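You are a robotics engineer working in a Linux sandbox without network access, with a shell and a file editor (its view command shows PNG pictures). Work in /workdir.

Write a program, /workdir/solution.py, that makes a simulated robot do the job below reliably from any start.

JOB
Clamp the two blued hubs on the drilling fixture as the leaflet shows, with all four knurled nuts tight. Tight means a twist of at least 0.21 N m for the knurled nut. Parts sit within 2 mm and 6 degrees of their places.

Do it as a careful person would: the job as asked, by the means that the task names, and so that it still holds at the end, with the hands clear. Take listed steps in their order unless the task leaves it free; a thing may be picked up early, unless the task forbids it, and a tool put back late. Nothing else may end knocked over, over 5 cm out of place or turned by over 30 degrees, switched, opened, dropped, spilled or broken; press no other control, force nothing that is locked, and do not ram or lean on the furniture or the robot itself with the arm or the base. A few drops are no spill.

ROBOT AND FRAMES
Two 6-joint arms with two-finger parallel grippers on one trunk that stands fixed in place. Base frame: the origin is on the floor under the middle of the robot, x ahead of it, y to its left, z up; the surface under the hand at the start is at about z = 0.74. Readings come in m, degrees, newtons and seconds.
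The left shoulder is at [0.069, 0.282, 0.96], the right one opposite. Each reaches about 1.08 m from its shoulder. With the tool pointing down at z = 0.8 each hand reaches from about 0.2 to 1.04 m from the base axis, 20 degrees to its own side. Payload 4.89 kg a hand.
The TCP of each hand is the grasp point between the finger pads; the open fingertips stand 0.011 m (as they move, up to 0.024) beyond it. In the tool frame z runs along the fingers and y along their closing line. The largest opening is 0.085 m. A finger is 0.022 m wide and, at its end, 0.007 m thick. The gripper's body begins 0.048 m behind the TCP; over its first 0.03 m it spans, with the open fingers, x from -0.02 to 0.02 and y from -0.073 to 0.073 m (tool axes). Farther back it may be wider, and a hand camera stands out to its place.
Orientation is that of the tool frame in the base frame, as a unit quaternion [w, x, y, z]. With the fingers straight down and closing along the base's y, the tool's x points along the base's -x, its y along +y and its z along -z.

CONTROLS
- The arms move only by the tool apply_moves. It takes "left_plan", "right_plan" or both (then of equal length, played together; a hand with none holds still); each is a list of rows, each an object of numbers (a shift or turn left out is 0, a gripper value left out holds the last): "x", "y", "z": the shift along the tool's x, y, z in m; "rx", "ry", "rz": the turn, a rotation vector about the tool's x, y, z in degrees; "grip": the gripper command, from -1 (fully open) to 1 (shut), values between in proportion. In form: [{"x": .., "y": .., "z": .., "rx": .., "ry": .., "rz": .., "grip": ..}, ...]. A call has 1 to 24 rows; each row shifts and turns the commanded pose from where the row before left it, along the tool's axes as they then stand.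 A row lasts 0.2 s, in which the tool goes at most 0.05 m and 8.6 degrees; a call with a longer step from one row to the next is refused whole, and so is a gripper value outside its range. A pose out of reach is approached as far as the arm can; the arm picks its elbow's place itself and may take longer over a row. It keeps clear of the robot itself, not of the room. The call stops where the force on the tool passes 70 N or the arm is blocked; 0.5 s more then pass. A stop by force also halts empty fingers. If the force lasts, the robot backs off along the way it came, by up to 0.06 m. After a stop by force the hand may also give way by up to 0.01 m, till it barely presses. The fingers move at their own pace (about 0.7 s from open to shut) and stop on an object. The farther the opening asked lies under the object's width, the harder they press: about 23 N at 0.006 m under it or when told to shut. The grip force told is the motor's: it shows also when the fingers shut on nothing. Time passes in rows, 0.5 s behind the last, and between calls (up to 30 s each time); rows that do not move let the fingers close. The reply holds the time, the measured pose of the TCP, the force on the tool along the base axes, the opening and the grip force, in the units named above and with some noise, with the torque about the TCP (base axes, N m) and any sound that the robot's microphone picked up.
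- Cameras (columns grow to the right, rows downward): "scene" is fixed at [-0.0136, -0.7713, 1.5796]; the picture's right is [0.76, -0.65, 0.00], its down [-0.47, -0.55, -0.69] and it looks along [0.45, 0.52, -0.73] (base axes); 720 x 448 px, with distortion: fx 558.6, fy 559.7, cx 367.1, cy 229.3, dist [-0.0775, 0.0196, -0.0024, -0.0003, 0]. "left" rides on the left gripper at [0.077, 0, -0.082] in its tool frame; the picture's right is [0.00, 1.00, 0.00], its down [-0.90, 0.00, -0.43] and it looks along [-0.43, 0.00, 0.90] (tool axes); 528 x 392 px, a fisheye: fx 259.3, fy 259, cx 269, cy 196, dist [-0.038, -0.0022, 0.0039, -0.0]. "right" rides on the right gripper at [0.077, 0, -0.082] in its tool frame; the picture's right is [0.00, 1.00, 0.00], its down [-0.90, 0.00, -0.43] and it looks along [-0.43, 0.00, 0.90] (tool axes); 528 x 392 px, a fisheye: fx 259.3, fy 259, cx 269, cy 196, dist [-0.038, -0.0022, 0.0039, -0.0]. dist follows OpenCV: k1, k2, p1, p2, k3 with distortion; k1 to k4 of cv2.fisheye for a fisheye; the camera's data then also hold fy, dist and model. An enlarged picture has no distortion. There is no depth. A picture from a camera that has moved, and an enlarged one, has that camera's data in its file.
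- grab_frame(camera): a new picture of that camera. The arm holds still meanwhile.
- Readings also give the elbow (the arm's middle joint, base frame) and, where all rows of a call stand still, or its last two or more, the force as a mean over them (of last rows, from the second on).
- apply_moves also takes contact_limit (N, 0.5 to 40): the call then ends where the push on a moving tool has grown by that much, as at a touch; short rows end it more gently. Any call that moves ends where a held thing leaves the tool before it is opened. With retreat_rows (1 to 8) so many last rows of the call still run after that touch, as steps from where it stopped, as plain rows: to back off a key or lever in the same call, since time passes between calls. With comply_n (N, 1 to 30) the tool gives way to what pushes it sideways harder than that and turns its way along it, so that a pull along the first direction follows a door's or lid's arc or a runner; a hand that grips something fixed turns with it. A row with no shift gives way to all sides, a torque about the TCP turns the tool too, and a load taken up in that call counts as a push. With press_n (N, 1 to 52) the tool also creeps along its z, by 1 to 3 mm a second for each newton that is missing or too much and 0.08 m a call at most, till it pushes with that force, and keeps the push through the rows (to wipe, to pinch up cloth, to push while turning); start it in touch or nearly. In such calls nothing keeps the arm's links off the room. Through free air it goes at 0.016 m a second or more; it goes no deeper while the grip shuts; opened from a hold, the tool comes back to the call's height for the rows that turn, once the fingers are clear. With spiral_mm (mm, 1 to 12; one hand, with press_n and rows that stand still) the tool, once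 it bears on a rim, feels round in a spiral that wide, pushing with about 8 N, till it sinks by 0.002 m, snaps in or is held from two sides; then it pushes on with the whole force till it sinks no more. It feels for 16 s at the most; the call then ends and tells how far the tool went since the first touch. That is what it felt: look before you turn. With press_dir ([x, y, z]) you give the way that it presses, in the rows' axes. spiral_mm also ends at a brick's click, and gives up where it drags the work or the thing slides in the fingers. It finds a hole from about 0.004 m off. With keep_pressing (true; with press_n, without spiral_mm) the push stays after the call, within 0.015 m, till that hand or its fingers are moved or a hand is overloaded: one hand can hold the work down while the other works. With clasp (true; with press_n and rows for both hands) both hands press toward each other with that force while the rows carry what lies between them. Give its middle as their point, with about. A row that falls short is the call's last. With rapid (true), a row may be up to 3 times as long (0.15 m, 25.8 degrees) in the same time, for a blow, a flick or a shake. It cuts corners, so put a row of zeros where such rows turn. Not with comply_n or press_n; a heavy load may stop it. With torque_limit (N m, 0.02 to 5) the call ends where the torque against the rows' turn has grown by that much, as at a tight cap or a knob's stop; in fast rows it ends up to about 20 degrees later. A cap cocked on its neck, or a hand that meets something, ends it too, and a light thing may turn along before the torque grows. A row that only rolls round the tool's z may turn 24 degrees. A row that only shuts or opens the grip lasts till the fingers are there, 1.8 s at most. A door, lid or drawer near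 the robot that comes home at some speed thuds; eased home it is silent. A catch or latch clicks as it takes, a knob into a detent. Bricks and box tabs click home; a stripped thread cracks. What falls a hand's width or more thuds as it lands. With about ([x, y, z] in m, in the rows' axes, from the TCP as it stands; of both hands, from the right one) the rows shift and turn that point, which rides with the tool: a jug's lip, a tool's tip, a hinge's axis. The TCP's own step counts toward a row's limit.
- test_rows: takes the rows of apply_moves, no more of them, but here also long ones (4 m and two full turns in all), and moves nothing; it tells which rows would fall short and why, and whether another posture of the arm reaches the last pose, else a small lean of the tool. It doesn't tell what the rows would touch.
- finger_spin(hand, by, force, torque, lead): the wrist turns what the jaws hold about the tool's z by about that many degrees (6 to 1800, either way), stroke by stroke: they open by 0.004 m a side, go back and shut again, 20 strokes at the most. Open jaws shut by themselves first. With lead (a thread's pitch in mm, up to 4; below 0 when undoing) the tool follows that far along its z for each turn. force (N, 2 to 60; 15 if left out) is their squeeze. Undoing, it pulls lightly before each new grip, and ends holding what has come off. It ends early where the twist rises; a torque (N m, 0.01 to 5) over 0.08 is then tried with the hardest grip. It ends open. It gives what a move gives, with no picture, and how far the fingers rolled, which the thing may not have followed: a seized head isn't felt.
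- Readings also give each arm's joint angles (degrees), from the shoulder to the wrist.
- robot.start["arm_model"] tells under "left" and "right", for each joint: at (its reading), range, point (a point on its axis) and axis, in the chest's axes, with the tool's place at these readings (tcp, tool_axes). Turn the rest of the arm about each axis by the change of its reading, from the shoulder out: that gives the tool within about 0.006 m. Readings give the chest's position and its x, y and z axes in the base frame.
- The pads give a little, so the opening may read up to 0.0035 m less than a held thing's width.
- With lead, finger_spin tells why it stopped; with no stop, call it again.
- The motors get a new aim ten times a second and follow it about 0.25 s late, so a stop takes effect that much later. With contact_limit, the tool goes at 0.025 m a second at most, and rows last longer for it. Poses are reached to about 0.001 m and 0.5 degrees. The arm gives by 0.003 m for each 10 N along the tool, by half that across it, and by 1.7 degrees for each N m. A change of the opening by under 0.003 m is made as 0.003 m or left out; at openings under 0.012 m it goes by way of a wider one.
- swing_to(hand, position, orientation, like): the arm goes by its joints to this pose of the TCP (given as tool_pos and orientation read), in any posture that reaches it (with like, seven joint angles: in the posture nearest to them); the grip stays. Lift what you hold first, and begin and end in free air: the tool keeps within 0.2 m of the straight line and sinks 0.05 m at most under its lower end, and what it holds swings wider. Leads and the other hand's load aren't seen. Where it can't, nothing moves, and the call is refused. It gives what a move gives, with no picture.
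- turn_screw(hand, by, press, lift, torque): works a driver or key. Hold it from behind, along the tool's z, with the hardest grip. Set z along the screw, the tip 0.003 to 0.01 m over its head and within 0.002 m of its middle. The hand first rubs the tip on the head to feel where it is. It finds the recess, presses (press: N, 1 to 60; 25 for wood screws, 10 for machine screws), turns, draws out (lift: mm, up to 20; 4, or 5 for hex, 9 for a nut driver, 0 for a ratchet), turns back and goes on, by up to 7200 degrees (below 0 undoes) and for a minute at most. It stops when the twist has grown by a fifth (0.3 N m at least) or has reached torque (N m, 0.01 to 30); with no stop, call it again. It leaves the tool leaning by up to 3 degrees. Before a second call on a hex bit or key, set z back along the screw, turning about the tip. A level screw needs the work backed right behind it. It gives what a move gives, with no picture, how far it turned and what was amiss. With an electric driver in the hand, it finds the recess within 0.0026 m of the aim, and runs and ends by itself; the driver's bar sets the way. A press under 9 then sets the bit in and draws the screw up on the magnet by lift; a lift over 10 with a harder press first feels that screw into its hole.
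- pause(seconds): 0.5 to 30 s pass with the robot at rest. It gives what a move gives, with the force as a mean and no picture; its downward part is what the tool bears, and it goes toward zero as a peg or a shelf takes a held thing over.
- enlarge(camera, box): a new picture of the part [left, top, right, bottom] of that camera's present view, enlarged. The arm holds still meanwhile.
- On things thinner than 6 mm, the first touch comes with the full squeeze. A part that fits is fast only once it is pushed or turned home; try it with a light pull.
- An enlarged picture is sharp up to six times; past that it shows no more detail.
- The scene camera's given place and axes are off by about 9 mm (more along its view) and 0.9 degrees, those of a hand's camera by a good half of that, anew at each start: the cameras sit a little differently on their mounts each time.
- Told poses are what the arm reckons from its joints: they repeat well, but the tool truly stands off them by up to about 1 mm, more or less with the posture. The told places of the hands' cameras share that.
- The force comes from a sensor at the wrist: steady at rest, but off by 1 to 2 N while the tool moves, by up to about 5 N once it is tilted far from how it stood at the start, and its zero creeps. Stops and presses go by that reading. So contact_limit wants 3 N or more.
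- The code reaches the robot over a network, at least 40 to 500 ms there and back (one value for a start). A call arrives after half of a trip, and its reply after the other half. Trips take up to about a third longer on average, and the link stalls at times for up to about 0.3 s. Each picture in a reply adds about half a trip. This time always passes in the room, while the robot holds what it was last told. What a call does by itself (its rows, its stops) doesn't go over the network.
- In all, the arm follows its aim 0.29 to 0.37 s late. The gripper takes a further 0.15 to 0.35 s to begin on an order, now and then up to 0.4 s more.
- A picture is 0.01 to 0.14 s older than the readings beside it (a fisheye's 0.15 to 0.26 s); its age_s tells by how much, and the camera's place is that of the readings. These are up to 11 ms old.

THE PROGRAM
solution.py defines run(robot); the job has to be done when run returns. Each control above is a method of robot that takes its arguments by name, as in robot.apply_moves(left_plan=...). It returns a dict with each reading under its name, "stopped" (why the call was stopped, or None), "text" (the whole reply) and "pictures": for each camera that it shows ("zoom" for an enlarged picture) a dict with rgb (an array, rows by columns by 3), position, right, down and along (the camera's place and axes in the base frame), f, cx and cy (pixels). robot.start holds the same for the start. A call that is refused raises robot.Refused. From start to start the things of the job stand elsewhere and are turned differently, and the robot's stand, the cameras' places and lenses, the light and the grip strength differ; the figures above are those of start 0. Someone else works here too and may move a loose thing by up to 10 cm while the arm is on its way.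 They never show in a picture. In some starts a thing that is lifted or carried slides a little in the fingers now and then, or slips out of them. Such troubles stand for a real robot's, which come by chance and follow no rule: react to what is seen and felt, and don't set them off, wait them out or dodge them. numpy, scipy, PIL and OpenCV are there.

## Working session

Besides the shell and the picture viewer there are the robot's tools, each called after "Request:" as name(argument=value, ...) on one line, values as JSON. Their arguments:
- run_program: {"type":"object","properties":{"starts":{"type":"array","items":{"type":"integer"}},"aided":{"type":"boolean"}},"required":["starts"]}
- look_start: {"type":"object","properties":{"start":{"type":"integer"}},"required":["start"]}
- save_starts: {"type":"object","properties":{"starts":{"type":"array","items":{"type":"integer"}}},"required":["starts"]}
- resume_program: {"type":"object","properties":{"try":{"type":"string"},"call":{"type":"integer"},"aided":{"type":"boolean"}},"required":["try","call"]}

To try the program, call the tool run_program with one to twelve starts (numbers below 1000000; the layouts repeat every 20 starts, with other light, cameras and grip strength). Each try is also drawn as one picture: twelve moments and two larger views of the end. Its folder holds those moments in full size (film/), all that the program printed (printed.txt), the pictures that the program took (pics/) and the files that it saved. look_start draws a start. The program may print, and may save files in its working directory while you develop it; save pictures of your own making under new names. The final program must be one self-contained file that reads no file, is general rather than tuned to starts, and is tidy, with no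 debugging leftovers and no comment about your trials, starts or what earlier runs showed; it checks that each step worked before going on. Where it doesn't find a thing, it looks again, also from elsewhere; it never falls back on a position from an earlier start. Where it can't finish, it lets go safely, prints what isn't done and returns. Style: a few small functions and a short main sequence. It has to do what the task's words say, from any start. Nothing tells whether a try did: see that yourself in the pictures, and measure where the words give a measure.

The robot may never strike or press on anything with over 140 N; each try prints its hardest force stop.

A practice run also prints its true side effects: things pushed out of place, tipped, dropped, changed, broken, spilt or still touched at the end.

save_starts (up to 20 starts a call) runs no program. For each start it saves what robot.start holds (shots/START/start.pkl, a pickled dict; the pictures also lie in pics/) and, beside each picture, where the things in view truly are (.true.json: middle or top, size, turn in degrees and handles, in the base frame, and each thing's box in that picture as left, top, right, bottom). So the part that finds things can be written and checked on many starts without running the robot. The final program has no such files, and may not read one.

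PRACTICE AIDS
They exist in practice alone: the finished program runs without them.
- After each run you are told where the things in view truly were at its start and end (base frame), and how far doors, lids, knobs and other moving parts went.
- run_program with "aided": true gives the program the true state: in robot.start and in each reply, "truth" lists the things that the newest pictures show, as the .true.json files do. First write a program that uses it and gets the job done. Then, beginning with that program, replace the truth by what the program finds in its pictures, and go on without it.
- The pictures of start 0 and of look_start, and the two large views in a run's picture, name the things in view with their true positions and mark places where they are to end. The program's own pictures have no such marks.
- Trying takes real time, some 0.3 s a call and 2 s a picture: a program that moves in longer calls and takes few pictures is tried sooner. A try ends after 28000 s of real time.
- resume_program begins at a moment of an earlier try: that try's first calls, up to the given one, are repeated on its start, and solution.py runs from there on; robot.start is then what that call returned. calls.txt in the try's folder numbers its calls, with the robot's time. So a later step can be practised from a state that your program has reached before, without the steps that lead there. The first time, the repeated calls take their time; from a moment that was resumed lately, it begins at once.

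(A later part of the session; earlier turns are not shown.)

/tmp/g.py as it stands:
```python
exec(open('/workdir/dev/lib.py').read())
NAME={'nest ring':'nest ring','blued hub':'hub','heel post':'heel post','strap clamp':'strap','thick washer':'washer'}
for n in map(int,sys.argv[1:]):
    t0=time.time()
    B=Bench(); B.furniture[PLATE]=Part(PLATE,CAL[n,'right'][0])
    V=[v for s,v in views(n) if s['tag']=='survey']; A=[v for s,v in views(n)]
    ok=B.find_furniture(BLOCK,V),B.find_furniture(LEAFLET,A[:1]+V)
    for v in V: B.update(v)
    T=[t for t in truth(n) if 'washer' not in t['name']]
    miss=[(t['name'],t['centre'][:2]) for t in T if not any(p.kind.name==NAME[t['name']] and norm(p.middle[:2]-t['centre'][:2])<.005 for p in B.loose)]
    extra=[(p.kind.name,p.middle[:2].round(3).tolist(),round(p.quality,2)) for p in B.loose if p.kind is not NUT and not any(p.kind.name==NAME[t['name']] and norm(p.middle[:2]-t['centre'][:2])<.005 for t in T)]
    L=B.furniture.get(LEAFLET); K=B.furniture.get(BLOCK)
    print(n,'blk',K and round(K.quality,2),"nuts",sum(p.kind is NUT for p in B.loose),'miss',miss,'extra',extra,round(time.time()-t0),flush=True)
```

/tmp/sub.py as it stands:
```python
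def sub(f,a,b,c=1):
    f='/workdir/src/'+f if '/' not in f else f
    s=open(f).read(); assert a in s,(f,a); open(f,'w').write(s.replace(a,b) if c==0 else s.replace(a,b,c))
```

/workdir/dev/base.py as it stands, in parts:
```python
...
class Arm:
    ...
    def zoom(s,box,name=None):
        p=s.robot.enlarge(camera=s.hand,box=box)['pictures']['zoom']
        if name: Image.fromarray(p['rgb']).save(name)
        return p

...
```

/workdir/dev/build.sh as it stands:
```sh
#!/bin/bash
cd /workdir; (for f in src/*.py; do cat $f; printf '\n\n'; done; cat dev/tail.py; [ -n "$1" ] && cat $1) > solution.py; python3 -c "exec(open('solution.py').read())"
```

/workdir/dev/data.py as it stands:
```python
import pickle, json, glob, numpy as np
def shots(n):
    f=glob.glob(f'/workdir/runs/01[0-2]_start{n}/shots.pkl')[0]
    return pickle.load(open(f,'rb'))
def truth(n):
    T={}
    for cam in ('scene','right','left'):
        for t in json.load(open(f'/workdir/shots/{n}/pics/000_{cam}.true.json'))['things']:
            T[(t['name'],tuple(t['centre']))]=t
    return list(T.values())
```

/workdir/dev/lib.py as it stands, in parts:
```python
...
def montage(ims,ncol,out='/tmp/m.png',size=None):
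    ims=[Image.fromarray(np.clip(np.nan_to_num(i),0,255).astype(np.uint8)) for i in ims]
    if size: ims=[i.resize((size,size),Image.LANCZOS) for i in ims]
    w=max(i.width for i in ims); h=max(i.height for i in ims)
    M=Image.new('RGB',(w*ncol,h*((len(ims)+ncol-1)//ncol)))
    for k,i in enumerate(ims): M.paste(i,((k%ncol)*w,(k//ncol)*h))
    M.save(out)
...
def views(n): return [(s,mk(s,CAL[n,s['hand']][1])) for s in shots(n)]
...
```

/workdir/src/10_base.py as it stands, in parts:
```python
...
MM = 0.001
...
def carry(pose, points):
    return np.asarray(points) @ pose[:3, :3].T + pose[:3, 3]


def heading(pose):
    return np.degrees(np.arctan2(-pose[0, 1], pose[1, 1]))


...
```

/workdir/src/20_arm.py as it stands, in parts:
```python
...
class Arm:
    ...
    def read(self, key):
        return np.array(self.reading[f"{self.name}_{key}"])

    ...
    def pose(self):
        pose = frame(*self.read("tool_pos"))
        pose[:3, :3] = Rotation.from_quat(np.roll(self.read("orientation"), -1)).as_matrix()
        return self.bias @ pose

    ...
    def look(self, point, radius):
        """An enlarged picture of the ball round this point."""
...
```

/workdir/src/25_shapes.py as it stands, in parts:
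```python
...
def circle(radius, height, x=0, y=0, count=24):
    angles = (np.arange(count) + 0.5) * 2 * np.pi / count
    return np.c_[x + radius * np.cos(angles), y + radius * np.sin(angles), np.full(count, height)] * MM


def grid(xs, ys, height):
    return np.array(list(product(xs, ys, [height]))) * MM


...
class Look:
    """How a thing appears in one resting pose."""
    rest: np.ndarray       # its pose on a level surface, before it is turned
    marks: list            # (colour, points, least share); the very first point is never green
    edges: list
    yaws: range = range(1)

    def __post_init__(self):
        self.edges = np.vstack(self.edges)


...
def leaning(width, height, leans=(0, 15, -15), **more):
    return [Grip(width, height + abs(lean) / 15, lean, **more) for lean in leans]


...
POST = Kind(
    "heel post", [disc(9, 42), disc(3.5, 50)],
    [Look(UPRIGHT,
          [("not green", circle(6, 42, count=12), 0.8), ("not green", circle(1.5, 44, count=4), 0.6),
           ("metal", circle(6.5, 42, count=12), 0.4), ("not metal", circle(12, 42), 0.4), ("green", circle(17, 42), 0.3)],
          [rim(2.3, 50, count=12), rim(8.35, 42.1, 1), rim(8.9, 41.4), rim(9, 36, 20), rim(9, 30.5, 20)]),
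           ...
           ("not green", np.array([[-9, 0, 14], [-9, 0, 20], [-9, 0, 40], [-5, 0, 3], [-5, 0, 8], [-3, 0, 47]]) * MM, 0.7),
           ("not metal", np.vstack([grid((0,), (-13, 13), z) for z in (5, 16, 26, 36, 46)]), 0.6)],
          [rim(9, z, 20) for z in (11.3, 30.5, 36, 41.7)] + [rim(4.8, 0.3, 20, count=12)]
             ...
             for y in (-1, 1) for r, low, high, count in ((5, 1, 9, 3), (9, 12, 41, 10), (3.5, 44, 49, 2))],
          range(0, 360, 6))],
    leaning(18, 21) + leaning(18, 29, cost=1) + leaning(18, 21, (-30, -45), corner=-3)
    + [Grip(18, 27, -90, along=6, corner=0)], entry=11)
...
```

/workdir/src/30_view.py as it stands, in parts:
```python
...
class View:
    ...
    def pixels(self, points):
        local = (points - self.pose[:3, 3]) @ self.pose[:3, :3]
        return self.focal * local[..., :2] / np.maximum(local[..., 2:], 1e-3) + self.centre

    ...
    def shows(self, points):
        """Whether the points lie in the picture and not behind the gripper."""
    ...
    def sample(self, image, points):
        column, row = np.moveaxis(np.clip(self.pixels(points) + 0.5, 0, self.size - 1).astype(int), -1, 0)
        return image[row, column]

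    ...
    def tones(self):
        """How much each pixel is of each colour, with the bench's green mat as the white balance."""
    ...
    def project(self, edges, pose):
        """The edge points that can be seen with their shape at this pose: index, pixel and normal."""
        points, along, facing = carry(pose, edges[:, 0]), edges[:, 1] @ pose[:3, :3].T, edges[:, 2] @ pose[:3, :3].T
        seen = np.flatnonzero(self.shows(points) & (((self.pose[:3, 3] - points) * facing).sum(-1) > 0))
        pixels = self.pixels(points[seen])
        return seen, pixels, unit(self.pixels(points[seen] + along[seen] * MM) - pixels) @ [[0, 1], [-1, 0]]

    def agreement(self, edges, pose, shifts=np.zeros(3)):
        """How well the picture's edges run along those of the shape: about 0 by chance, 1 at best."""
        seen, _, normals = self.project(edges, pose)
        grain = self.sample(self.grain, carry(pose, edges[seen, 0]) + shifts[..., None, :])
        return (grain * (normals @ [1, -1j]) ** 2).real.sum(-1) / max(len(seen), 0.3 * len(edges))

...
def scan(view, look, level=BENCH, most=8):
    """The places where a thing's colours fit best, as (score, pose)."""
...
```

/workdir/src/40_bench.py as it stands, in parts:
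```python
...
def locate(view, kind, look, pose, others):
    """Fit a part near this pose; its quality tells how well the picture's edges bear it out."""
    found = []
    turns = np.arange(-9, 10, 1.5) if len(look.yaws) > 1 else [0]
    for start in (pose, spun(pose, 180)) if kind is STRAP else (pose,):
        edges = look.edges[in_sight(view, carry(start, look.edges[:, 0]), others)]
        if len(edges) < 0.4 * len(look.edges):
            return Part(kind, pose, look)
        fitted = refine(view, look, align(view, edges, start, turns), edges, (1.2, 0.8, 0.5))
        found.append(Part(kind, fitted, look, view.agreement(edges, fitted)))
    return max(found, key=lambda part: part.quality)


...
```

View /tmp/m.png

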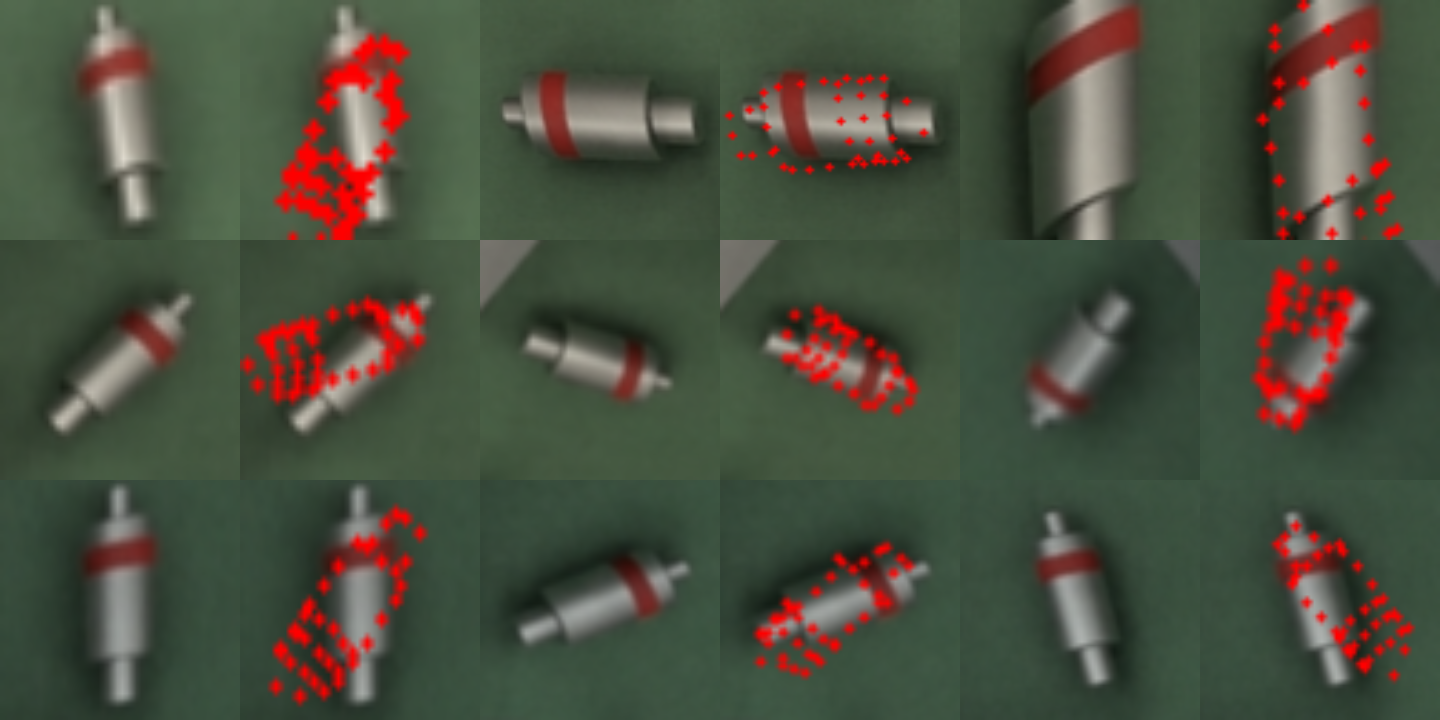

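```bash
cd /workdir; cat > /tmp/k.py <<'E'
exec(open('/workdir/dev/lib.py').read())
n=4; ims=[]
t=[t for t in truth(n) if t['tilt']][0]
L=POST.looks[1]
for s,v in views(n):
    c=np.array(t['centre'])
    if v.shows(c[None])[0]:
        sc,q=scan(v,L)[0]
        best=locate(v,POST,L,q,[])
        p=best.pose
        print(s['tag'],round(best.quality,2),heading(q).round(),heading(p).round(),best.middle,[round(float(np.nanmean(v.sample(v.tones[a],carry(p,b)))),2) for a,b,_ in L.marks],round(sc,2))
        px=tuple(v.pixels(c)); r=int(v.focal*.08/norm(v.pose[:3,3]-c))
        im=cv2.resize(cv2.getRectSubPix(v.rgb,(r,r),px),(300,300),interpolation=cv2.INTER_CUBIC)
        for u in v.project(L.edges,p)[1]:
            w=(u-px)*300/r+149.5; cv2.circle(im,(int(w[0]),int(w[1])),1,(255,255,0),-1)
        ims.append(im)
montage(ims,5)
E
python3 /tmp/k.py
```

```text
first 0.27 -174.0 -169.0 [0.337 0.012 0.749] [1.0, 1.0, 1.0, 1.0] 0.95
plate 0.53 -174.0 -167.0 [0.337 0.013 0.749] [1.0, 1.0, 1.0, 1.0] 1.0
plate 0.55 -162.0 -167.0 [0.338 0.012 0.749] [1.0, 1.0, 1.0, 0.95] 1.0
plate 0.32 -168.0 -169.0 [0.337 0.013 0.749] [1.0, 1.0, 1.0, 1.0] 0.83
plate 0.3 -168.0 -168.0 [0.338 0.012 0.749] [1.0, 1.0, 1.0, 0.98] 0.67
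plate 0.29 -174.0 -163.0 [0.336 0.013 0.749] [1.0, 1.0, 1.0, 1.0] 0.77
plate 0.37 -168.0 -168.0 [0.337 0.012 0.749] [1.0, 1.0, 1.0, 1.0] 0.96
plate 0.4 -162.0 -167.0 [0.337 0.011 0.749] [1.0, 1.0, 1.0, 0.91] 0.88
survey 0.34 -168.0 -163.0 [0.337 0.011 0.749] [1.0, 1.0, 1.0, 1.0] 1.0
```

View /tmp/m.png

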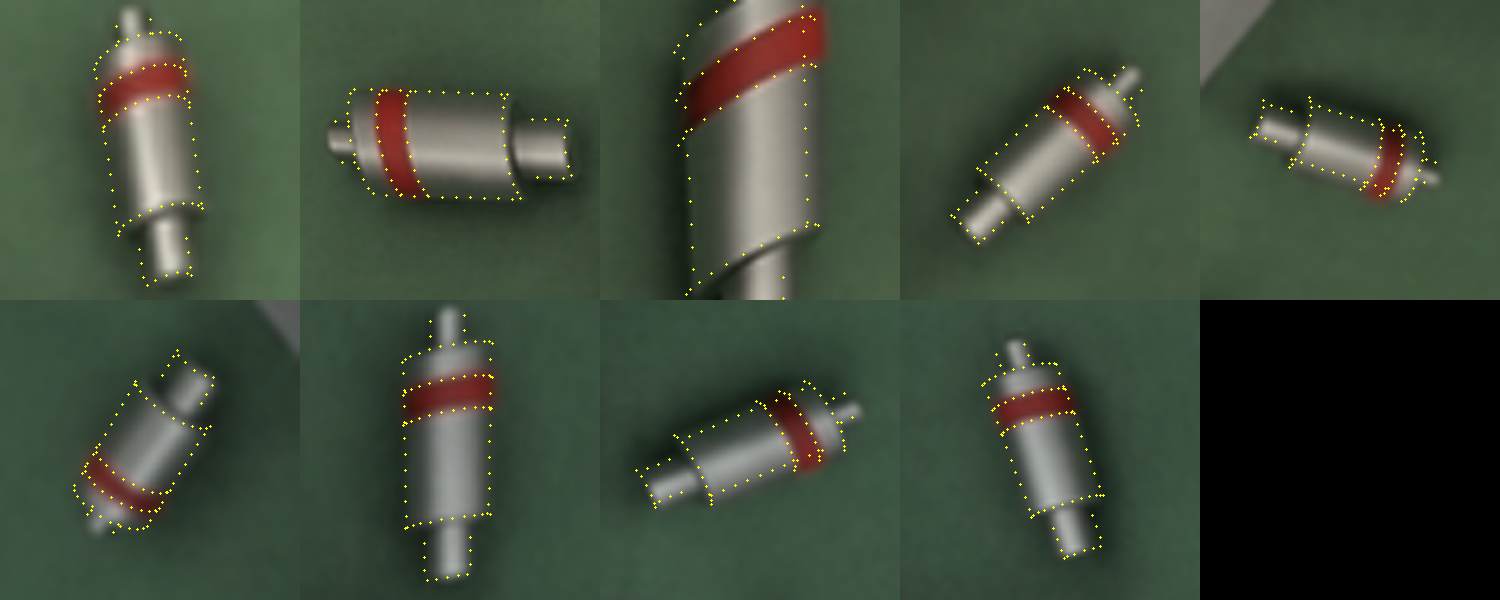

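```bash
cd /workdir; python3 - <<'E'
exec(open('/tmp/sub.py').read())
sub('25_shapes.py','''    yaws: range = range(1)
''','''    yaws: range = range(1)
    clarity: float = 1.0   # how plainly its edges show
''')
sub('25_shapes.py','''           ("not metal", np.vstack([grid((0,), (-13, 13), z) for z in (5, 16, 26, 36, 46)]), 0.6)],''','''           ("not metal", np.vstack([grid((0,), (-13, 13), z) for z in (5, 16, 26, 36, 46)]), 0.6),
           ("not red", np.array([[-9, 0, 24], [-9, 0, 41], [-3, 0, 48]]) * MM, 0.7),
           ("not metal", np.array([[-3, 0, -8], [-3, 0, -12], [-3, 0, 58]]) * MM, 0.6)],''')
sub('25_shapes.py','''          range(0, 360, 6))],
    leaning(18, 21)''','''          range(0, 360, 6), clarity=0.45)],
    leaning(18, 21)''')
sub('40_bench.py','view.agreement(edges, fitted)))','view.agreement(edges, fitted) / look.clarity))')
E
(python3 /tmp/g.py 0 1 2 3 4 5 6 7 8 9 > /tmp/g1.txt & python3 /tmp/g.py 10 11 12 13 14 15 16 17 18 19 > /tmp/g2.txt; wait; cat /tmp/g1.txt /tmp/g2.txt); dev/build.sh
```

```text
0 blk 0.96 nuts 4 miss [] extra [] 14
1 blk 0.97 nuts 4 miss [] extra [] 13
2 blk 0.95 nuts 4 miss [] extra [] 12
3 blk 0.97 nuts 4 miss [] extra [] 12
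4 blk 0.97 nuts 4 miss [] extra [] 12
5 blk 0.97 nuts 4 miss [] extra [] 12
6 blk 0.97 nuts 4 miss [] extra [] 12
7 blk 0.97 nuts 4 miss [] extra [] 12
8 blk 0.96 nuts 3 miss [] extra [] 10
9 blk 0.97 nuts 4 miss [] extra [] 11
10 blk 0.97 nuts 4 miss [] extra [] 12
11 blk 0.96 nuts 4 miss [] extra [] 12
12 blk 0.97 nuts 4 miss [] extra [] 12
13 blk 0.97 nuts 4 miss [] extra [] 12
14 blk 0.96 nuts 4 miss [] extra [] 12
15 blk 0.97 nuts 4 miss [] extra [] 11
16 blk 0.96 nuts 4 miss [] extra [] 12
17 blk 0.97 nuts 4 miss [] extra [] 12
18 blk 0.97 nuts 4 miss [] extra [] 12
19 blk 0.97 nuts 4 miss [] extra [] 11
```

Request:
run_program(starts=[0])

```text
start 0: the program ran to its end; ended at 895 s after 455 calls; force stops 0; side effects: none; picture: runs/018_start0/film.png
truly, at the start (base frame, m): nest ring middle [0.317, 0.082, 0.756], turned -56.0 degrees; blued hub middle [0.406, -0.437, 0.776], turned -52.0 degrees; nest ring middle [0.345, 0.214, 0.756], turned -92.0 degrees; blued hub middle [0.575, -0.505, 0.776], turned -22.0 degrees; heel post middle [0.566, -0.058, 0.765], turned 69.0 degrees; strap clamp middle [0.293, -0.249, 0.746], turned -87.0 degrees; thick washer middle [0.48, 0.228, 0.768], turned -82.0 degrees; heel post middle [0.32, -0.116, 0.765], turned -83.0 degrees; strap clamp middle [0.58, -0.267, 0.746], turned -173.0 degrees; thick washer middle [0.487, 0.179, 0.768], turned -82.0 degrees; heel post middle [0.455, 0.025, 0.765], turned -13.0 degrees; strap clamp middle [0.446, -0.352, 0.746], turned -97.0 degrees; thick washer middle [0.494, 0.129, 0.768], turned -82.0 degrees; heel post middle [0.59, 0.025, 0.765], turned -20.0 degrees; strap clamp middle [0.47, -0.606, 0.746], turned 155.0 degrees; thick washer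 middle [0.501, 0.08, 0.768], turned -82.0 degrees
truly, at the end (base frame, m): nest ring middle [0.446, -0.215, 0.769], turned -71.0 degrees; blued hub middle [0.445, -0.086, 0.795], turned 16.0 degrees; nest ring middle [0.445, -0.085, 0.769], turned -121.0 degrees; blued hub middle [0.446, -0.215, 0.795], turned 24.0 degrees; heel post middle [0.532, -0.085, 0.779], turned 54.0 degrees; strap clamp middle [0.505, -0.085, 0.802], turned -90.0 degrees; thick washer middle [0.387, -0.084, 0.81], turned -113.0 degrees; heel post middle [0.358, -0.215, 0.779], turned -68.0 degrees; strap clamp middle [0.385, -0.215, 0.802], turned 90.0 degrees; thick washer middle [0.503, -0.085, 0.811], turned -99.0 degrees; heel post middle [0.358, -0.085, 0.779], turned -13.0 degrees; strap clamp middle [0.505, -0.215, 0.802], turned -90.0 degrees; thick washer middle [0.502, -0.215, 0.81], turned -116.0 degrees; heel post middle [0.532, -0.215, 0.779], turned -35.0 degrees; strap clamp middle [0.385, -0.085, 0.802], turned 90.0 degrees; thick washer middle [0.387, -0.214, 0.811], turned -111.0 degrees
.py", line 53, in _answer
Refused: row 22 steps farther than a row can; nothing moved
```

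```bash
cd /workdir; cat runs/018_start0/log.txt | cut -c1-220
```

```text
35 #8 calibrated [445.0 -149.7] [8.5 -1.3 4.0] [94.9 92.5 93.3 88.6 84.0 91.9]
88 #18 calibrated [444.8 -149.9] [-4.5 2.6 3.2] [89.3 88.5 87.9 83.1 83.4 73.5]
104 #22 explored 2 2 4 4 4 4
104 #22 plan nest ring left [0.316 0.082] 5.00 0 0 [0.445 -0.215] True
119 #24 look [0.1 -0.1] [0.1 -0.1] -0.00 0.75
119 #24 take None [0.0 0.7 0.6] 58.00 [-0.5 0.6 0.7]
127 #25   fit [0.5 -0.4 -0.0 -0.0 -0.0] 0.73
127 #25   fit [0.9 -0.2 -0.7 -0.1 -0.0] 0.77
127 #25   fit [0.9 -0.2 -0.7 -0.1 0.0] 0.77
127 #25 lower [0.4 0.3] False [0.6 0.1 0.0] [-0.5 -0.2 2.9]
137 #26 confirm [1.2 -0.0] 0.83
137 #26 plan nest ring left [0.344 0.214] 9.60 0 0 [0.445 -0.085] True
146 #28 look [0.1 0.1] [0.1 0.1] 0.00 0.76
146 #28 take None [-0.5 0.3 -0.9] 57.20 [-0.9 0.2 1.8]
154 #29   fit [0.3 -0.3 -0.0 0.0 0.0] 0.64
154 #29   fit [0.8 -0.2 -1.0 -0.2 -0.0] 0.77
154 #29   fit [0.8 -0.2 -1.0 -0.2 0.0] 0.77
154 #29 lower [-0.6 0.0] True [-0.4 0.4 2.6] [0.3 -0.1 -2.3]
154 #29 spiral {'stopped': 'stopped in row 2 (left hand): it sank and bears again, or is held from two sides; the commanded pose is now the measured one', 'time_s': 165.7, 'the left tool went since the first touch': [-0.
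169 #30 confirm [0.1 0.2] 0.87
169 #30 plan hub right [0.575 -0.504] 0.96 0 0 [0.445 -0.215] True
184 #32 look [-0.3 0.0] [-0.3 0.0] 0.00 0.90
184 #32 take None [-0.6 0.2 -0.2] 31.60 [0.1 -1.1 0.7]
192 #33   fit [-0.4 0.3 -0.0 -0.0 0.0] 0.80
192 #33   fit [0.0 0.3 -0.5 -1.2 -0.0] 0.89
192 #33   fit [0.0 0.3 -0.5 -1.2 -0.0] 0.89
192 #33 lower [-0.1 -0.0] True [0.4 0.1 0.2] [0.1 -0.2 -6.2]
202 #34 confirm [0.7 0.1] 0.89
202 #34 plan hub right [0.407 -0.436] 6.67 0 0 [0.445 -0.085] True
209 #36 look [0.4 -0.2] [0.4 -0.2] -0.00 0.87
209 #36 take None [-0.1 0.2 0.1] 31.60 [-0.1 -0.8 0.0]
217 #37   fit [0.3 -0.2 0.0 0.0 0.0] 0.67
217 #37   fit [0.4 -0.1 -0.1 -2.0 -0.0] 0.88
217 #37   fit [0.4 -0.1 -0.1 -2.0 -0.0] 0.88
217 #37 lower [0.5 -0.2] True [0.4 -0.5 24.0] [0.2 -0.2 -7.0]
217 #37 spiral {'stopped': 'stopped in row 2 (right hand): it sank and bears again, or is held from two sides; the commanded pose is now the measured one', 'time_s': 229.1, 'the right tool went since the first touch': [-
232 #38 confirm [0.6 -0.8] 0.91
232 #38 plan heel post right [0.455 0.026] 2.46 0 0 [0.358 -0.085] True
240 #40 look [0.2 0.1] [0.2 0.1] 0.00 0.80
240 #40 take None [0.5 -0.4 0.4] 18.00 [0.0 -0.1 -0.1]
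247 #41   fit [0.2 0.5 -0.0 -0.0 -0.0] 0.53
247 #41   fit [0.0 0.4 -0.0 -1.3 -0.0] 0.54
247 #41   fit [0.0 0.4 0.0 -1.3 -0.0] 0.54
247 #41 lower [-0.7 0.2] True [-0.3 0.2 0.0] [0.1 -0.2 -0.2]
256 #42 confirm [0.4 0.5] 0.93
256 #42 plan heel post right [0.589 0.026] 2.75 0 0 [0.532 -0.214] True
264 #44 look [-0.2 -0.0] [-0.2 -0.0] 0.00 0.83
264 #44 take None [-0.3 0.2 0.3] 18.00 [0.1 -0.3 0.4]
272 #45   fit [0.2 -0.2 -0.0 0.0 -0.0] 0.67
272 #45   fit [0.3 -0.1 -0.3 -0.8 0.0] 0.63
272 #45   fit [0.3 -0.1 -0.2 -0.8 -0.0] 0.63
272 #45 lower [0.4 -0.2] True [0.4 -0.2 0.0] [0.1 0.2 0.1]
281 #46 confirm [0.5 0.2] 0.88
281 #46 plan heel post right [0.566 -0.058] 6.22 0 0 [0.532 -0.084] True
289 #48 look [0.2 -0.2] [0.2 -0.2] 0.00 0.80
289 #48 take None [0.2 -0.6 0.4] 18.00 [0.1 -0.3 0.4]
295 #49   fit [-0.2 0.1 -0.0 0.0 0.0] 0.65
295 #49   fit [0.5 0.3 -1.0 -1.2 0.0] 0.61
295 #49   fit [0.5 0.3 -1.1 -1.3 -0.0] 0.61
295 #49 lower [0.2 0.0] True [0.5 -0.2 0.0] [0.4 -0.5 1.3]
304 #50 confirm [0.0 0.0] 0.79
304 #50 plan heel post right [0.320 -0.116] 7.73 15 0 [0.358 -0.215] True
311 #52 look [-0.1 0.0] [-0.1 0.0] -0.00 0.72
311 #52 take None [0.0 0.2 -0.3] 18.00 [0.7 -0.2 1.3]
319 #53   fit [-0.4 0.5 -0.0 -0.0 -0.0] 0.77
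319 #53   fit [0.8 0.7 -1.5 -1.1 0.0] 0.74
319 #53   fit [0.8 0.7 -1.5 -1.1 0.0] 0.74
319 #53 lower [0.1 0.2] True [0.1 0.1 -0.1] [0.6 0.1 0.0]
328 #54 confirm [-0.0 0.2] 0.86
328 #54 plan strap right [0.471 -0.604] 2.60 0 -4 [0.387 -0.085] True
336 #56 look [0.8 0.1] [0.8 0.1] -0.20 0.69
336 #56 take None [-0.0 -0.1 0.5] 24.80 [0.2 0.0 0.2]
345 #57   fit [0.4 0.4 -0.0 -0.0 0.1] 0.51
345 #57   fit [1.9 0.5 -2.0 0.7 0.1] 0.61
345 #57   fit [1.9 0.5 -1.9 0.6 0.2] 0.61
345 #57 lower [-1.1 -0.1] False [-0.3 -0.0 0.2] [-0.5 -0.7 5.6]
356 #58 confirm [-0.6 -0.0] 0.80
356 #58 plan strap right [0.444 -0.351] 4.58 0 -4 [0.503 -0.215] True
364 #60 look [0.2 0.2] [0.2 0.2] -0.13 0.71
364 #60 take None [0.1 -0.8 0.9] 24.80 [0.0 0.0 0.4]
371 #61   fit [-0.1 -0.2 -0.0 -0.0 0.1] 0.62
371 #61   fit [-1.2 -0.3 1.3 -1.0 0.1] 0.69
371 #61   fit [-1.2 -0.4 1.3 -1.0 0.0] 0.69
371 #61 lower [0.5 -0.5] True [0.4 -0.6 -0.2] [0.7 -0.1 0.1]
381 #62 confirm [0.3 -0.3] 0.79
381 #62 plan strap right [0.291 -0.249] 12.30 0 -4 [0.503 -0.085] True
394 #64 look [0.2 0.1] [0.2 0.1] -0.02 0.63
394 #64 take None [-0.4 0.0 0.9] 24.80 [1.1 0.3 0.0]
401 #65   fit [-0.2 0.1 0.0 0.0 0.1] 0.66
401 #65   fit [-1.0 0.0 1.1 -1.2 0.1] 0.69
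401 #65   fit [-1.0 0.0 1.1 -1.2 0.1] 0.70
401 #65 lower [-0.1 0.2] False [0.6 -0.3 -0.1] [-0.8 -0.3 3.8]
413 #66 confirm [0.7 -0.3] 0.80
413 #66 plan strap right [0.580 -0.265] 18.66 0 -1 [0.265 -0.150] False
425 #68 look [0.1 -0.1] [0.1 -0.1] 0.01 0.68
425 #68 take None [-0.7 0.3 -0.1] 76.00 [0.0 0.0 0.4]
433 #69   fit [0.6 1.0 -0.0 -0.0 -0.0] 0.62
433 #69   fit [-0.4 0.7 1.2 -2.1 -0.4] 0.62
433 #69   fit [-0.6 1.6 1.4 -2.2 -0.5] 0.73
433 #69 lower [-0.4 -0.4] True [-0.2 0.1 -1.1] [0.1 0.3 -0.9]
442 #70 confirm [0.6 0.9] 0.84
442 #70 plan strap right [0.265 -0.150] 10.87 15 -4 [0.387 -0.215] True
455 #72 look [0.2 -0.2] [0.2 -0.2] 0.16 0.64
455 #72 take None [-0.5 0.4 -0.2] 24.80 [0.6 0.5 0.5]
462 #73   fit [0.5 0.0 -0.0 -0.0 -0.5] 0.67
462 #73   fit [2.0 0.2 -2.2 1.6 -0.3] 0.70
462 #73   fit [2.0 0.2 -2.1 1.5 -0.3] 0.70
462 #73 lower [-0.2 0.0] True [-0.7 -0.6 0.1] [1.0 0.0 1.2]
472 #74 confirm [-0.9 0.0] 0.82
472 #74 plan washer left [0.479 0.229] 7.95 0 0 [0.387 -0.085] True
486 #76 look [-0.1 0.3] [-0.1 0.3] -0.00 0.74
486 #76 take None [0.1 -0.1 -0.6] 21.60 [0.5 0.2 0.3]
494 #77   fit [-0.8 -0.0 -0.0 0.0 -0.0] 0.74
494 #77   fit [0.8 -0.2 -2.1 0.6 -0.0] 0.75
494 #77   fit [-4.6 0.3 9.3 12.9 0.0] 0.43
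494 #77 lower [0.2 0.5] False [0.6 -0.0 -1.1] [-1.6 -1.1 4.6]
504 #78 confirm [0.1 0.5] 0.90
504 #78 plan washer left [0.493 0.130] 8.03 0 0 [0.503 -0.215] True
512 #80 look [0.2 -0.1] [0.2 -0.1] -0.00 0.70
512 #80 take None [-0.9 0.2 -0.2] 22.00 [0.0 0.4 0.4]
520 #81   fit [-0.2 -0.1 -0.0 -0.0 0.0] 0.73
520 #81   fit [0.2 -0.1 -0.7 -0.2 -0.0] 0.73
520 #81   fit [0.2 -0.1 -0.7 -0.2 0.0] 0.74
520 #81 lower [-0.5 0.2] False [0.1 0.2 -0.3] [0.6 1.0 4.3]
530 #82 confirm [-0.1 0.3] 0.79
530 #82 plan washer left [0.500 0.081] 8.40 0 0 [0.387 -0.215] True
538 #84 look [-0.2 0.2] [-0.2 0.2] 0.00 0.74
538 #84 take None [0.3 0.7 0.4] 21.60 [0.5 0.5 0.5]
546 #85   fit [1.2 -0.1 -0.0 -0.0 -0.0] 0.73
546 #85   fit [1.7 -0.1 -0.7 -0.1 0.0] 0.73
546 #85   fit [1.7 -0.1 -0.7 -0.5 -0.0] 0.73
546 #85 lower [0.4 0.1] False [0.4 0.0 -0.3] [0.3 0.4 4.6]
556 #86 confirm [0.1 0.5] 0.83
556 #86 plan washer left [0.486 0.180] 8.32 0 0 [0.503 -0.085] True
565 #88 look [-0.1 0.3] [-0.1 0.3] -0.00 0.73
565 #88 take None [0.0 -0.1 -0.3] 21.60 [0.8 0.3 0.5]
573 #89   fit [0.0 -0.1 -0.0 0.0 -0.0] 0.67
573 #89   fit [0.4 -0.1 -0.5 -0.6 0.0] 0.69
573 #89   fit [0.4 -0.1 -0.5 -0.7 0.0] 0.69
573 #89 lower [0.2 0.1] False [0.0 0.3 -0.1] [-0.6 1.1 6.5]
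582 #90 confirm [0.1 0.4] 0.82
582 #90 plan knurled nut left [0.503 0.353] 1.21 0 0 [0.503 -0.215] True
591 #92 look [0.2 0.0] [0.2 0.0] 0.00 0.62
591 #92 take None [0.0 -0.1 0.3] 28.80 [0.8 0.4 0.4]
601 #93   fit [-0.4 -0.0 0.0 0.0 -0.0] 0.66
601 #93   fit [-0.7 -0.0 0.5 -1.0 0.0] 0.65
601 #93   fit [-0.8 -0.0 0.6 -1.1 -0.0] 0.65
601 #93 lower [0.4 0.4] False [0.4 0.2 -0.4] [-0.3 1.3 5.2]
609 #94 confirm [0.3 0.1] 0.53
609 #94 stroke 0 None 162.20 [-0.1 0.2 0.9] [-7.0 1.0 5.0] 28.00
609 #94 stroke 322 None 162.20 [-2.8 -2.7 3.1] [-7.0 3.0 1.0] 28.80
609 #94 stroke 644 None 162.10 [-2.9 -2.4 3.1] [-7.0 2.0 1.0] 29.20
609 #94 stroke 966 None 162.50 [-2.3 -2.8 0.6] [-4.0 -1.0 3.0] 28.40
609 #94 stroke 1288 None 162.00 [0.0 -0.2 0.1] [-15.0 0.0 3.0] 28.40
609 #94 stroke 1610 None 38.10 [-5.2 -0.7 3.6] [6.0 3.0 1.0] 29.20
609 #94 stroke 1808 None 38.20 [-0.5 -0.1 3.1] [-11.0 -3.0 3.0] 28.40
609 #94 stroke 2006 None 37.80 [-0.5 0.5 0.3] [-8.0 -2.0 0.0] 28.80
609 #94 stroke 2204 stopped in row 6 (right hand): the torque grew by the amount asked; the commanded pose is now the measured one -136.10 [-0.2 -0.6 0.8] [-6.0 -5.0 -13.0] 28.40
609 #94 spin {'stopped': None, 'time_s': 731.4, 'fingers rolled': 200.0, 'strokes': 2, 'pictures': {}}
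733 #95 confirm [0.1 -0.1] 0.79
733 #95 plan knurled nut left [0.704 0.164] 2.49 0 0 [0.387 -0.085] True
747 #97 look [-0.1 0.2] [-0.1 0.2] -0.00 0.62
747 #97 take None [-0.2 -0.1 -0.1] 29.20 [0.6 0.6 0.5]
756 #98   fit [-0.2 0.2 -0.0 0.0 0.0] 0.61
756 #98   fit [-0.5 0.3 0.4 -0.8 -0.0] 0.61
756 #98   fit [-0.4 0.3 0.4 -0.8 0.0] 0.62
756 #98 lower [-0.0 -0.2] True [0.6 -0.2 0.5] [1.3 0.8 0.8]
763 #99 confirm [0.3 -0.3] 0.63
763 #99 stroke 0 None -162.50 [1.3 0.8 1.4] [-11.0 10.0 4.0] 28.40
763 #99 stroke 322 None -162.50 [1.3 1.1 3.0] [-5.0 14.0 5.0] 29.20
763 #99 stroke 644 None -162.50 [0.7 1.2 3.9] [-10.0 13.0 4.0] 29.20
763 #99 stroke 966 None -162.50 [1.0 0.9 0.3] [-14.0 10.0 1.0] 28.40
763 #99 stroke 1288 None -162.40 [0.9 0.8 0.4] [-10.0 12.0 4.0] 28.80
763 #99 stroke 1610 None -38.30 [3.2 -1.0 2.5] [-18.0 10.0 4.0] 29.20
763 #99 stroke 1808 None -38.40 [2.9 -1.3 2.0] [-8.0 7.0 5.0] 28.40
763 #99 stroke 2006 stopped in row 24 (left hand): the torque grew by the amount asked; the commanded pose is now the measured one -27.40 [0.7 0.7 0.7] [-11.0 8.0 -5.0] 29.20
763 #99 spin {'stopped': 'the twist at the wrist rose to the torque asked for', 'time_s': 868.7, 'fingers rolled': 46.0, 'strokes': 2, 'pictures': {}}
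870 #100 confirm [0.3 -0.3] 0.68
870 #100 plan knurled nut left [0.331 0.004] 2.32 0 0 [0.387 -0.215] True
878 #102 look [0.2 -0.1] [0.2 -0.1] 0.00 0.62
878 #102 take None [0.1 -0.8 0.1] 28.40 [0.2 0.5 1.1]
885 #103   fit [-0.2 -0.3 -0.0 0.0 0.0] 0.60
885 #103   fit [-0.3 -0.3 0.2 -1.0 -0.0] 0.62
885 #103   fit [-0.3 -0.3 0.3 -1.3 0.0] 0.61
885 #103 lower [-0.3 -0.1] False [0.6 -0.3 -0.2] [1.9 0.5 6.2]
894 #104 confirm [0.6 -0.2] 0.51
894 #104 n.py", line 211, in park |     self.travel(rest, BENCH + 0.33) |     ~~~~~~~~~~~^^^^^^^^^^^^^^^^^^^^ |   File "solution.py", line 194, in travel |     stopped = self.follow(self.route(self.aim, target, height) +
894 #104 real 1467.11 cpu 36.09
```

View /workdir/runs/018_start0/film.png

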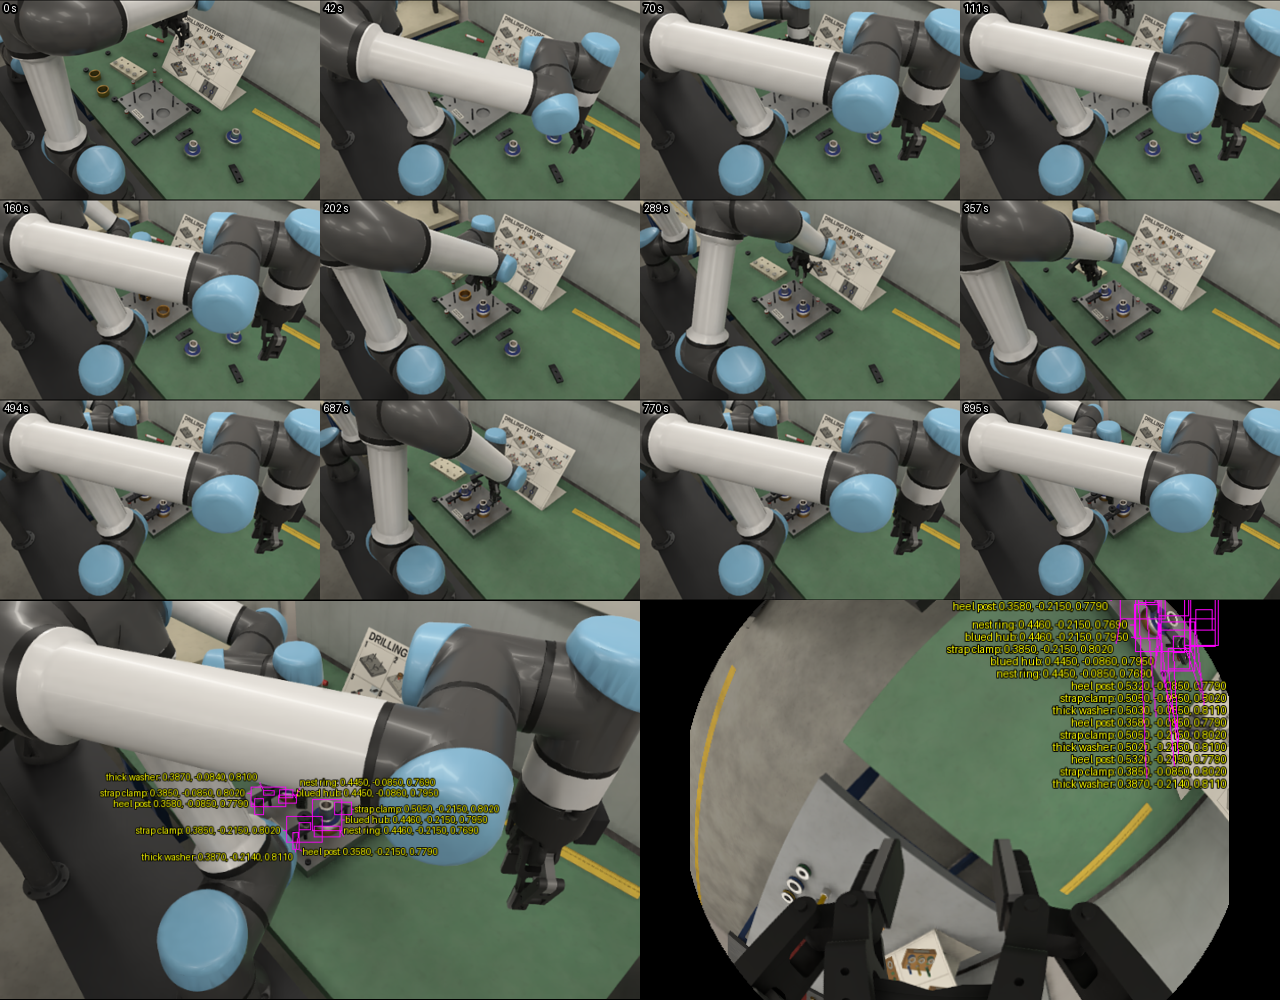

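```bash
cd /workdir; ls -ld --time-style=full-iso runs/011_* runs/012_* | awk '{print $7,$9}' | sort; ls -l --time-style=full-iso runs/011_*/shots.pkl | awk '{print $7,$9}' | sort | head -12; ls runs/018_start0; sed -n 1,30p runs/018_start0/calls.txt | cut -c1-160; nproc; uptime
```

```text
07:15:06.340831856 runs/011_start12
07:15:08.904831964 runs/011_start1
07:15:10.560832034 runs/011_start13
07:15:15.204832230 runs/011_start10
07:15:41.976833359 runs/011_start7
07:15:45.712833516 runs/011_start11
07:15:48.892833651 runs/011_start9
07:15:55.932833947 runs/011_start4
07:16:16.288834806 runs/011_start2
07:16:18.120834883 runs/011_start3
07:16:19.836834956 runs/011_start5
07:16:23.364835104 runs/011_start6
07:17:54.460838947 runs/012_start15
07:17:56.872839049 runs/012_start18
07:17:57.416839071 runs/012_start19
07:18:01.980839264 runs/012_start14
07:18:24.312840206 runs/012_start16
07:18:27.412840337 runs/012_start17
07:14:55.768831410 runs/011_start12/shots.pkl
07:14:59.480831566 runs/011_start1/shots.pkl
07:15:01.744831662 runs/011_start13/shots.pkl
07:15:06.124831847 runs/011_start10/shots.pkl
07:15:32.872832975 runs/011_start7/shots.pkl
07:15:37.948833189 runs/011_start11/shots.pkl
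07:15:41.100833322 runs/011_start9/shots.pkl
07:15:48.072833616 runs/011_start4/shots.pkl
07:16:08.420834474 runs/011_start2/shots.pkl
07:16:11.408834600 runs/011_start3/shots.pkl
07:16:13.008834668 runs/011_start5/shots.pkl
07:16:16.436834812 runs/011_start6/shots.pkl
calls.txt
film
film.png
log.txt
pics
printed.txt
shots.pkl
solution.py
1 3.5 s apply_moves
2 5.5 s apply_moves
3 5.8 s enlarge
4 8.1 s apply_moves
5 8.3 s enlarge
6 12.1 s apply_moves
7 12.4 s enlarge
8 16.2 s apply_moves
9 16.5 s enlarge
10 20.2 s apply_moves
11 20.5 s enlarge
12 24.0 s apply_moves
13 24.3 s enlarge
14 29.5 s apply_moves
15 29.8 s enlarge
16 35.0 s apply_moves
17 35.3 s enlarge
18 39.7 s apply_moves
19 39.9 s enlarge
20 42.5 s apply_moves
21 42.7 s enlarge
22 45.4 s apply_moves
23 45.7 s enlarge
24 48.3 s apply_moves
25 48.7 s enlarge
26 58.0 s apply_moves
27 63.7 s apply_moves
28 65.3 s apply_moves
29 65.7 s enlarge
30 69.5 s apply_moves
2
 08:57:35 up  2:12,  0 users,  load average: 0.01, 0.02, 0.16
```

```bash
cd /workdir; sed -n 355,440p runs/018_start0/calls.txt | cut -c1-130; ls -l --time-style=full-iso runs/018_start0/pics | awk '{print $7,$9}' | grep png | sed -n '1p;10p;22p;40p;60p;80p;94p;95p;96p;100p;104p'
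```

```text
355 600.7 s apply_moves
356 601.0 s enlarge
357 603.1 s apply_moves
358 605.9 s apply_moves
359 607.8 s apply_moves
360 609.3 s apply_moves
361 609.6 s enlarge
362 615.4 s apply_moves
363 617.2 s apply_moves
364 622.9 s apply_moves
365 624.6 s apply_moves
366 625.9 s apply_moves
367 627.9 s apply_moves
368 632.6 s apply_moves
369 636.9 s apply_moves
370 638.2 s apply_moves
371 642.9 s apply_moves
372 647.7 s apply_moves
373 649.0 s apply_moves
374 653.6 s apply_moves
375 658.3 s apply_moves
376 659.6 s apply_moves
377 664.2 s apply_moves
378 668.5 s apply_moves
379 669.8 s apply_moves
380 674.8 s apply_moves
381 679.2 s apply_moves
382 680.4 s apply_moves
383 686.7 s apply_moves
384 691.4 s apply_moves
385 692.6 s apply_moves
386 698.7 s apply_moves
387 703.2 s apply_moves
388 704.4 s apply_moves
389 711.3 s apply_moves
390 715.6 s apply_moves
391 716.8 s apply_moves
392 719.5 s apply_moves
393 731.4 s finger_spin
394 732.9 s apply_moves
395 733.2 s enlarge
396 733.8 s test_rows
397 738.3 s apply_moves
398 743.2 s apply_moves
399 744.2 s apply_moves
400 744.6 s enlarge
401 746.7 s apply_moves
402 746.9 s enlarge
403 749.2 s apply_moves
404 751.5 s apply_moves
405 755.5 s apply_moves
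406 755.8 s enlarge
407 757.9 s apply_moves
408 760.5 s apply_moves
409 761.9 s apply_moves
410 763.4 s apply_moves
411 763.6 s enlarge
412 769.0 s apply_moves
413 770.1 s apply_moves
414 772.2 s apply_moves
415 776.7 s apply_moves
416 780.9 s apply_moves
417 782.1 s apply_moves
418 786.8 s apply_moves
419 791.1 s apply_moves
420 792.4 s apply_moves
421 797.1 s apply_moves
422 801.4 s apply_moves
423 802.6 s apply_moves
424 807.1 s apply_moves
425 811.5 s apply_moves
426 812.7 s apply_moves
427 817.2 s apply_moves
428 821.4 s apply_moves
429 822.7 s apply_moves
430 829.0 s apply_moves
431 833.2 s apply_moves
432 834.5 s apply_moves
433 840.6 s apply_moves
434 845.0 s apply_moves
435 846.3 s apply_moves
436 853.0 s apply_moves
437 868.7 s finger_spin
438 870.2 s apply_moves
439 870.4 s enlarge
440 871.0 s test_rows
00:00:00.000000000 000_left.png
00:00:00.000000000 019_zoom.png
00:00:00.000000000 056_zoom.png
00:00:00.000000000 135_zoom.png
00:00:00.000000000 219_zoom.png
00:00:00.000000000 338_zoom.png
00:00:00.000000000 395_zoom.png
00:00:00.000000000 397_zoom.png
00:00:00.000000000 401_zoom.png
00:00:00.000000000 451_zoom.png
00:00:00.000000000 495_zoom.png
```

```bash
cd /workdir; ls runs/002_start0/pics runs/003_start0/pics runs/004_start0/pics | head -60; ls /tmp/*.png | head -30
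```

```text
runs/002_start0/pics:
000_left.json
000_left.png
000_right.json
000_right.png
000_scene.json
000_scene.png
001_zoom.json
001_zoom.png
002_zoom.json
002_zoom.png
003_zoom.json
003_zoom.png
004_zoom.json
004_zoom.png
005_zoom.json
005_zoom.png
006_zoom.json
006_zoom.png
007_zoom.json
007_zoom.png
008_zoom.json
008_zoom.png

runs/003_start0/pics:
000_left.json
000_left.png
000_right.json
000_right.png
000_scene.json
000_scene.png
002_right.json
002_right.png
003_zoom.json
003_zoom.png
004_zoom.json
004_zoom.png
005_zoom.json
005_zoom.png
006_zoom.json
006_zoom.png
007_zoom.json
007_zoom.png

runs/004_start0/pics:
000_left.json
000_left.png
000_right.json
000_right.png
000_scene.json
000_scene.png
002_right.json
002_right.png
003_zoom.json
003_zoom.png
004_zoom.json
004_zoom.png
005_zoom.json
005_zoom.png
006_zoom.json
/tmp/m.png
/tmp/m2.png
/tmp/m_left_0.png
/tmp/m_left_12.png
/tmp/m_left_18.png
/tmp/m_left_6.png
/tmp/m_right_0.png
/tmp/m_right_12.png
/tmp/m_right_18.png
/tmp/m_right_6.png
/tmp/m_scene_0.png
/tmp/m_scene_12.png
/tmp/m_scene_18.png
/tmp/m_scene_6.png
```

```bash
cd /workdir; python3 - <<'E'
from PIL import Image
import glob
fs=sorted(glob.glob('runs/003_start0/pics/*zoom.png'))+sorted(glob.glob('runs/004_start0/pics/*zoom.png'))
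print(len(fs),Image.open(fs[0]).size)
M=Image.new('RGB',(400*4,400*((len(fs)+3)//4)))
for k,f in enumerate(fs):
    i=Image.open(f); i.thumbnail((400,400)); M.paste(i,(k%4*400,k//4*400))
M.save('/tmp/m.png')
E
```

```text
13 (528, 528)
```

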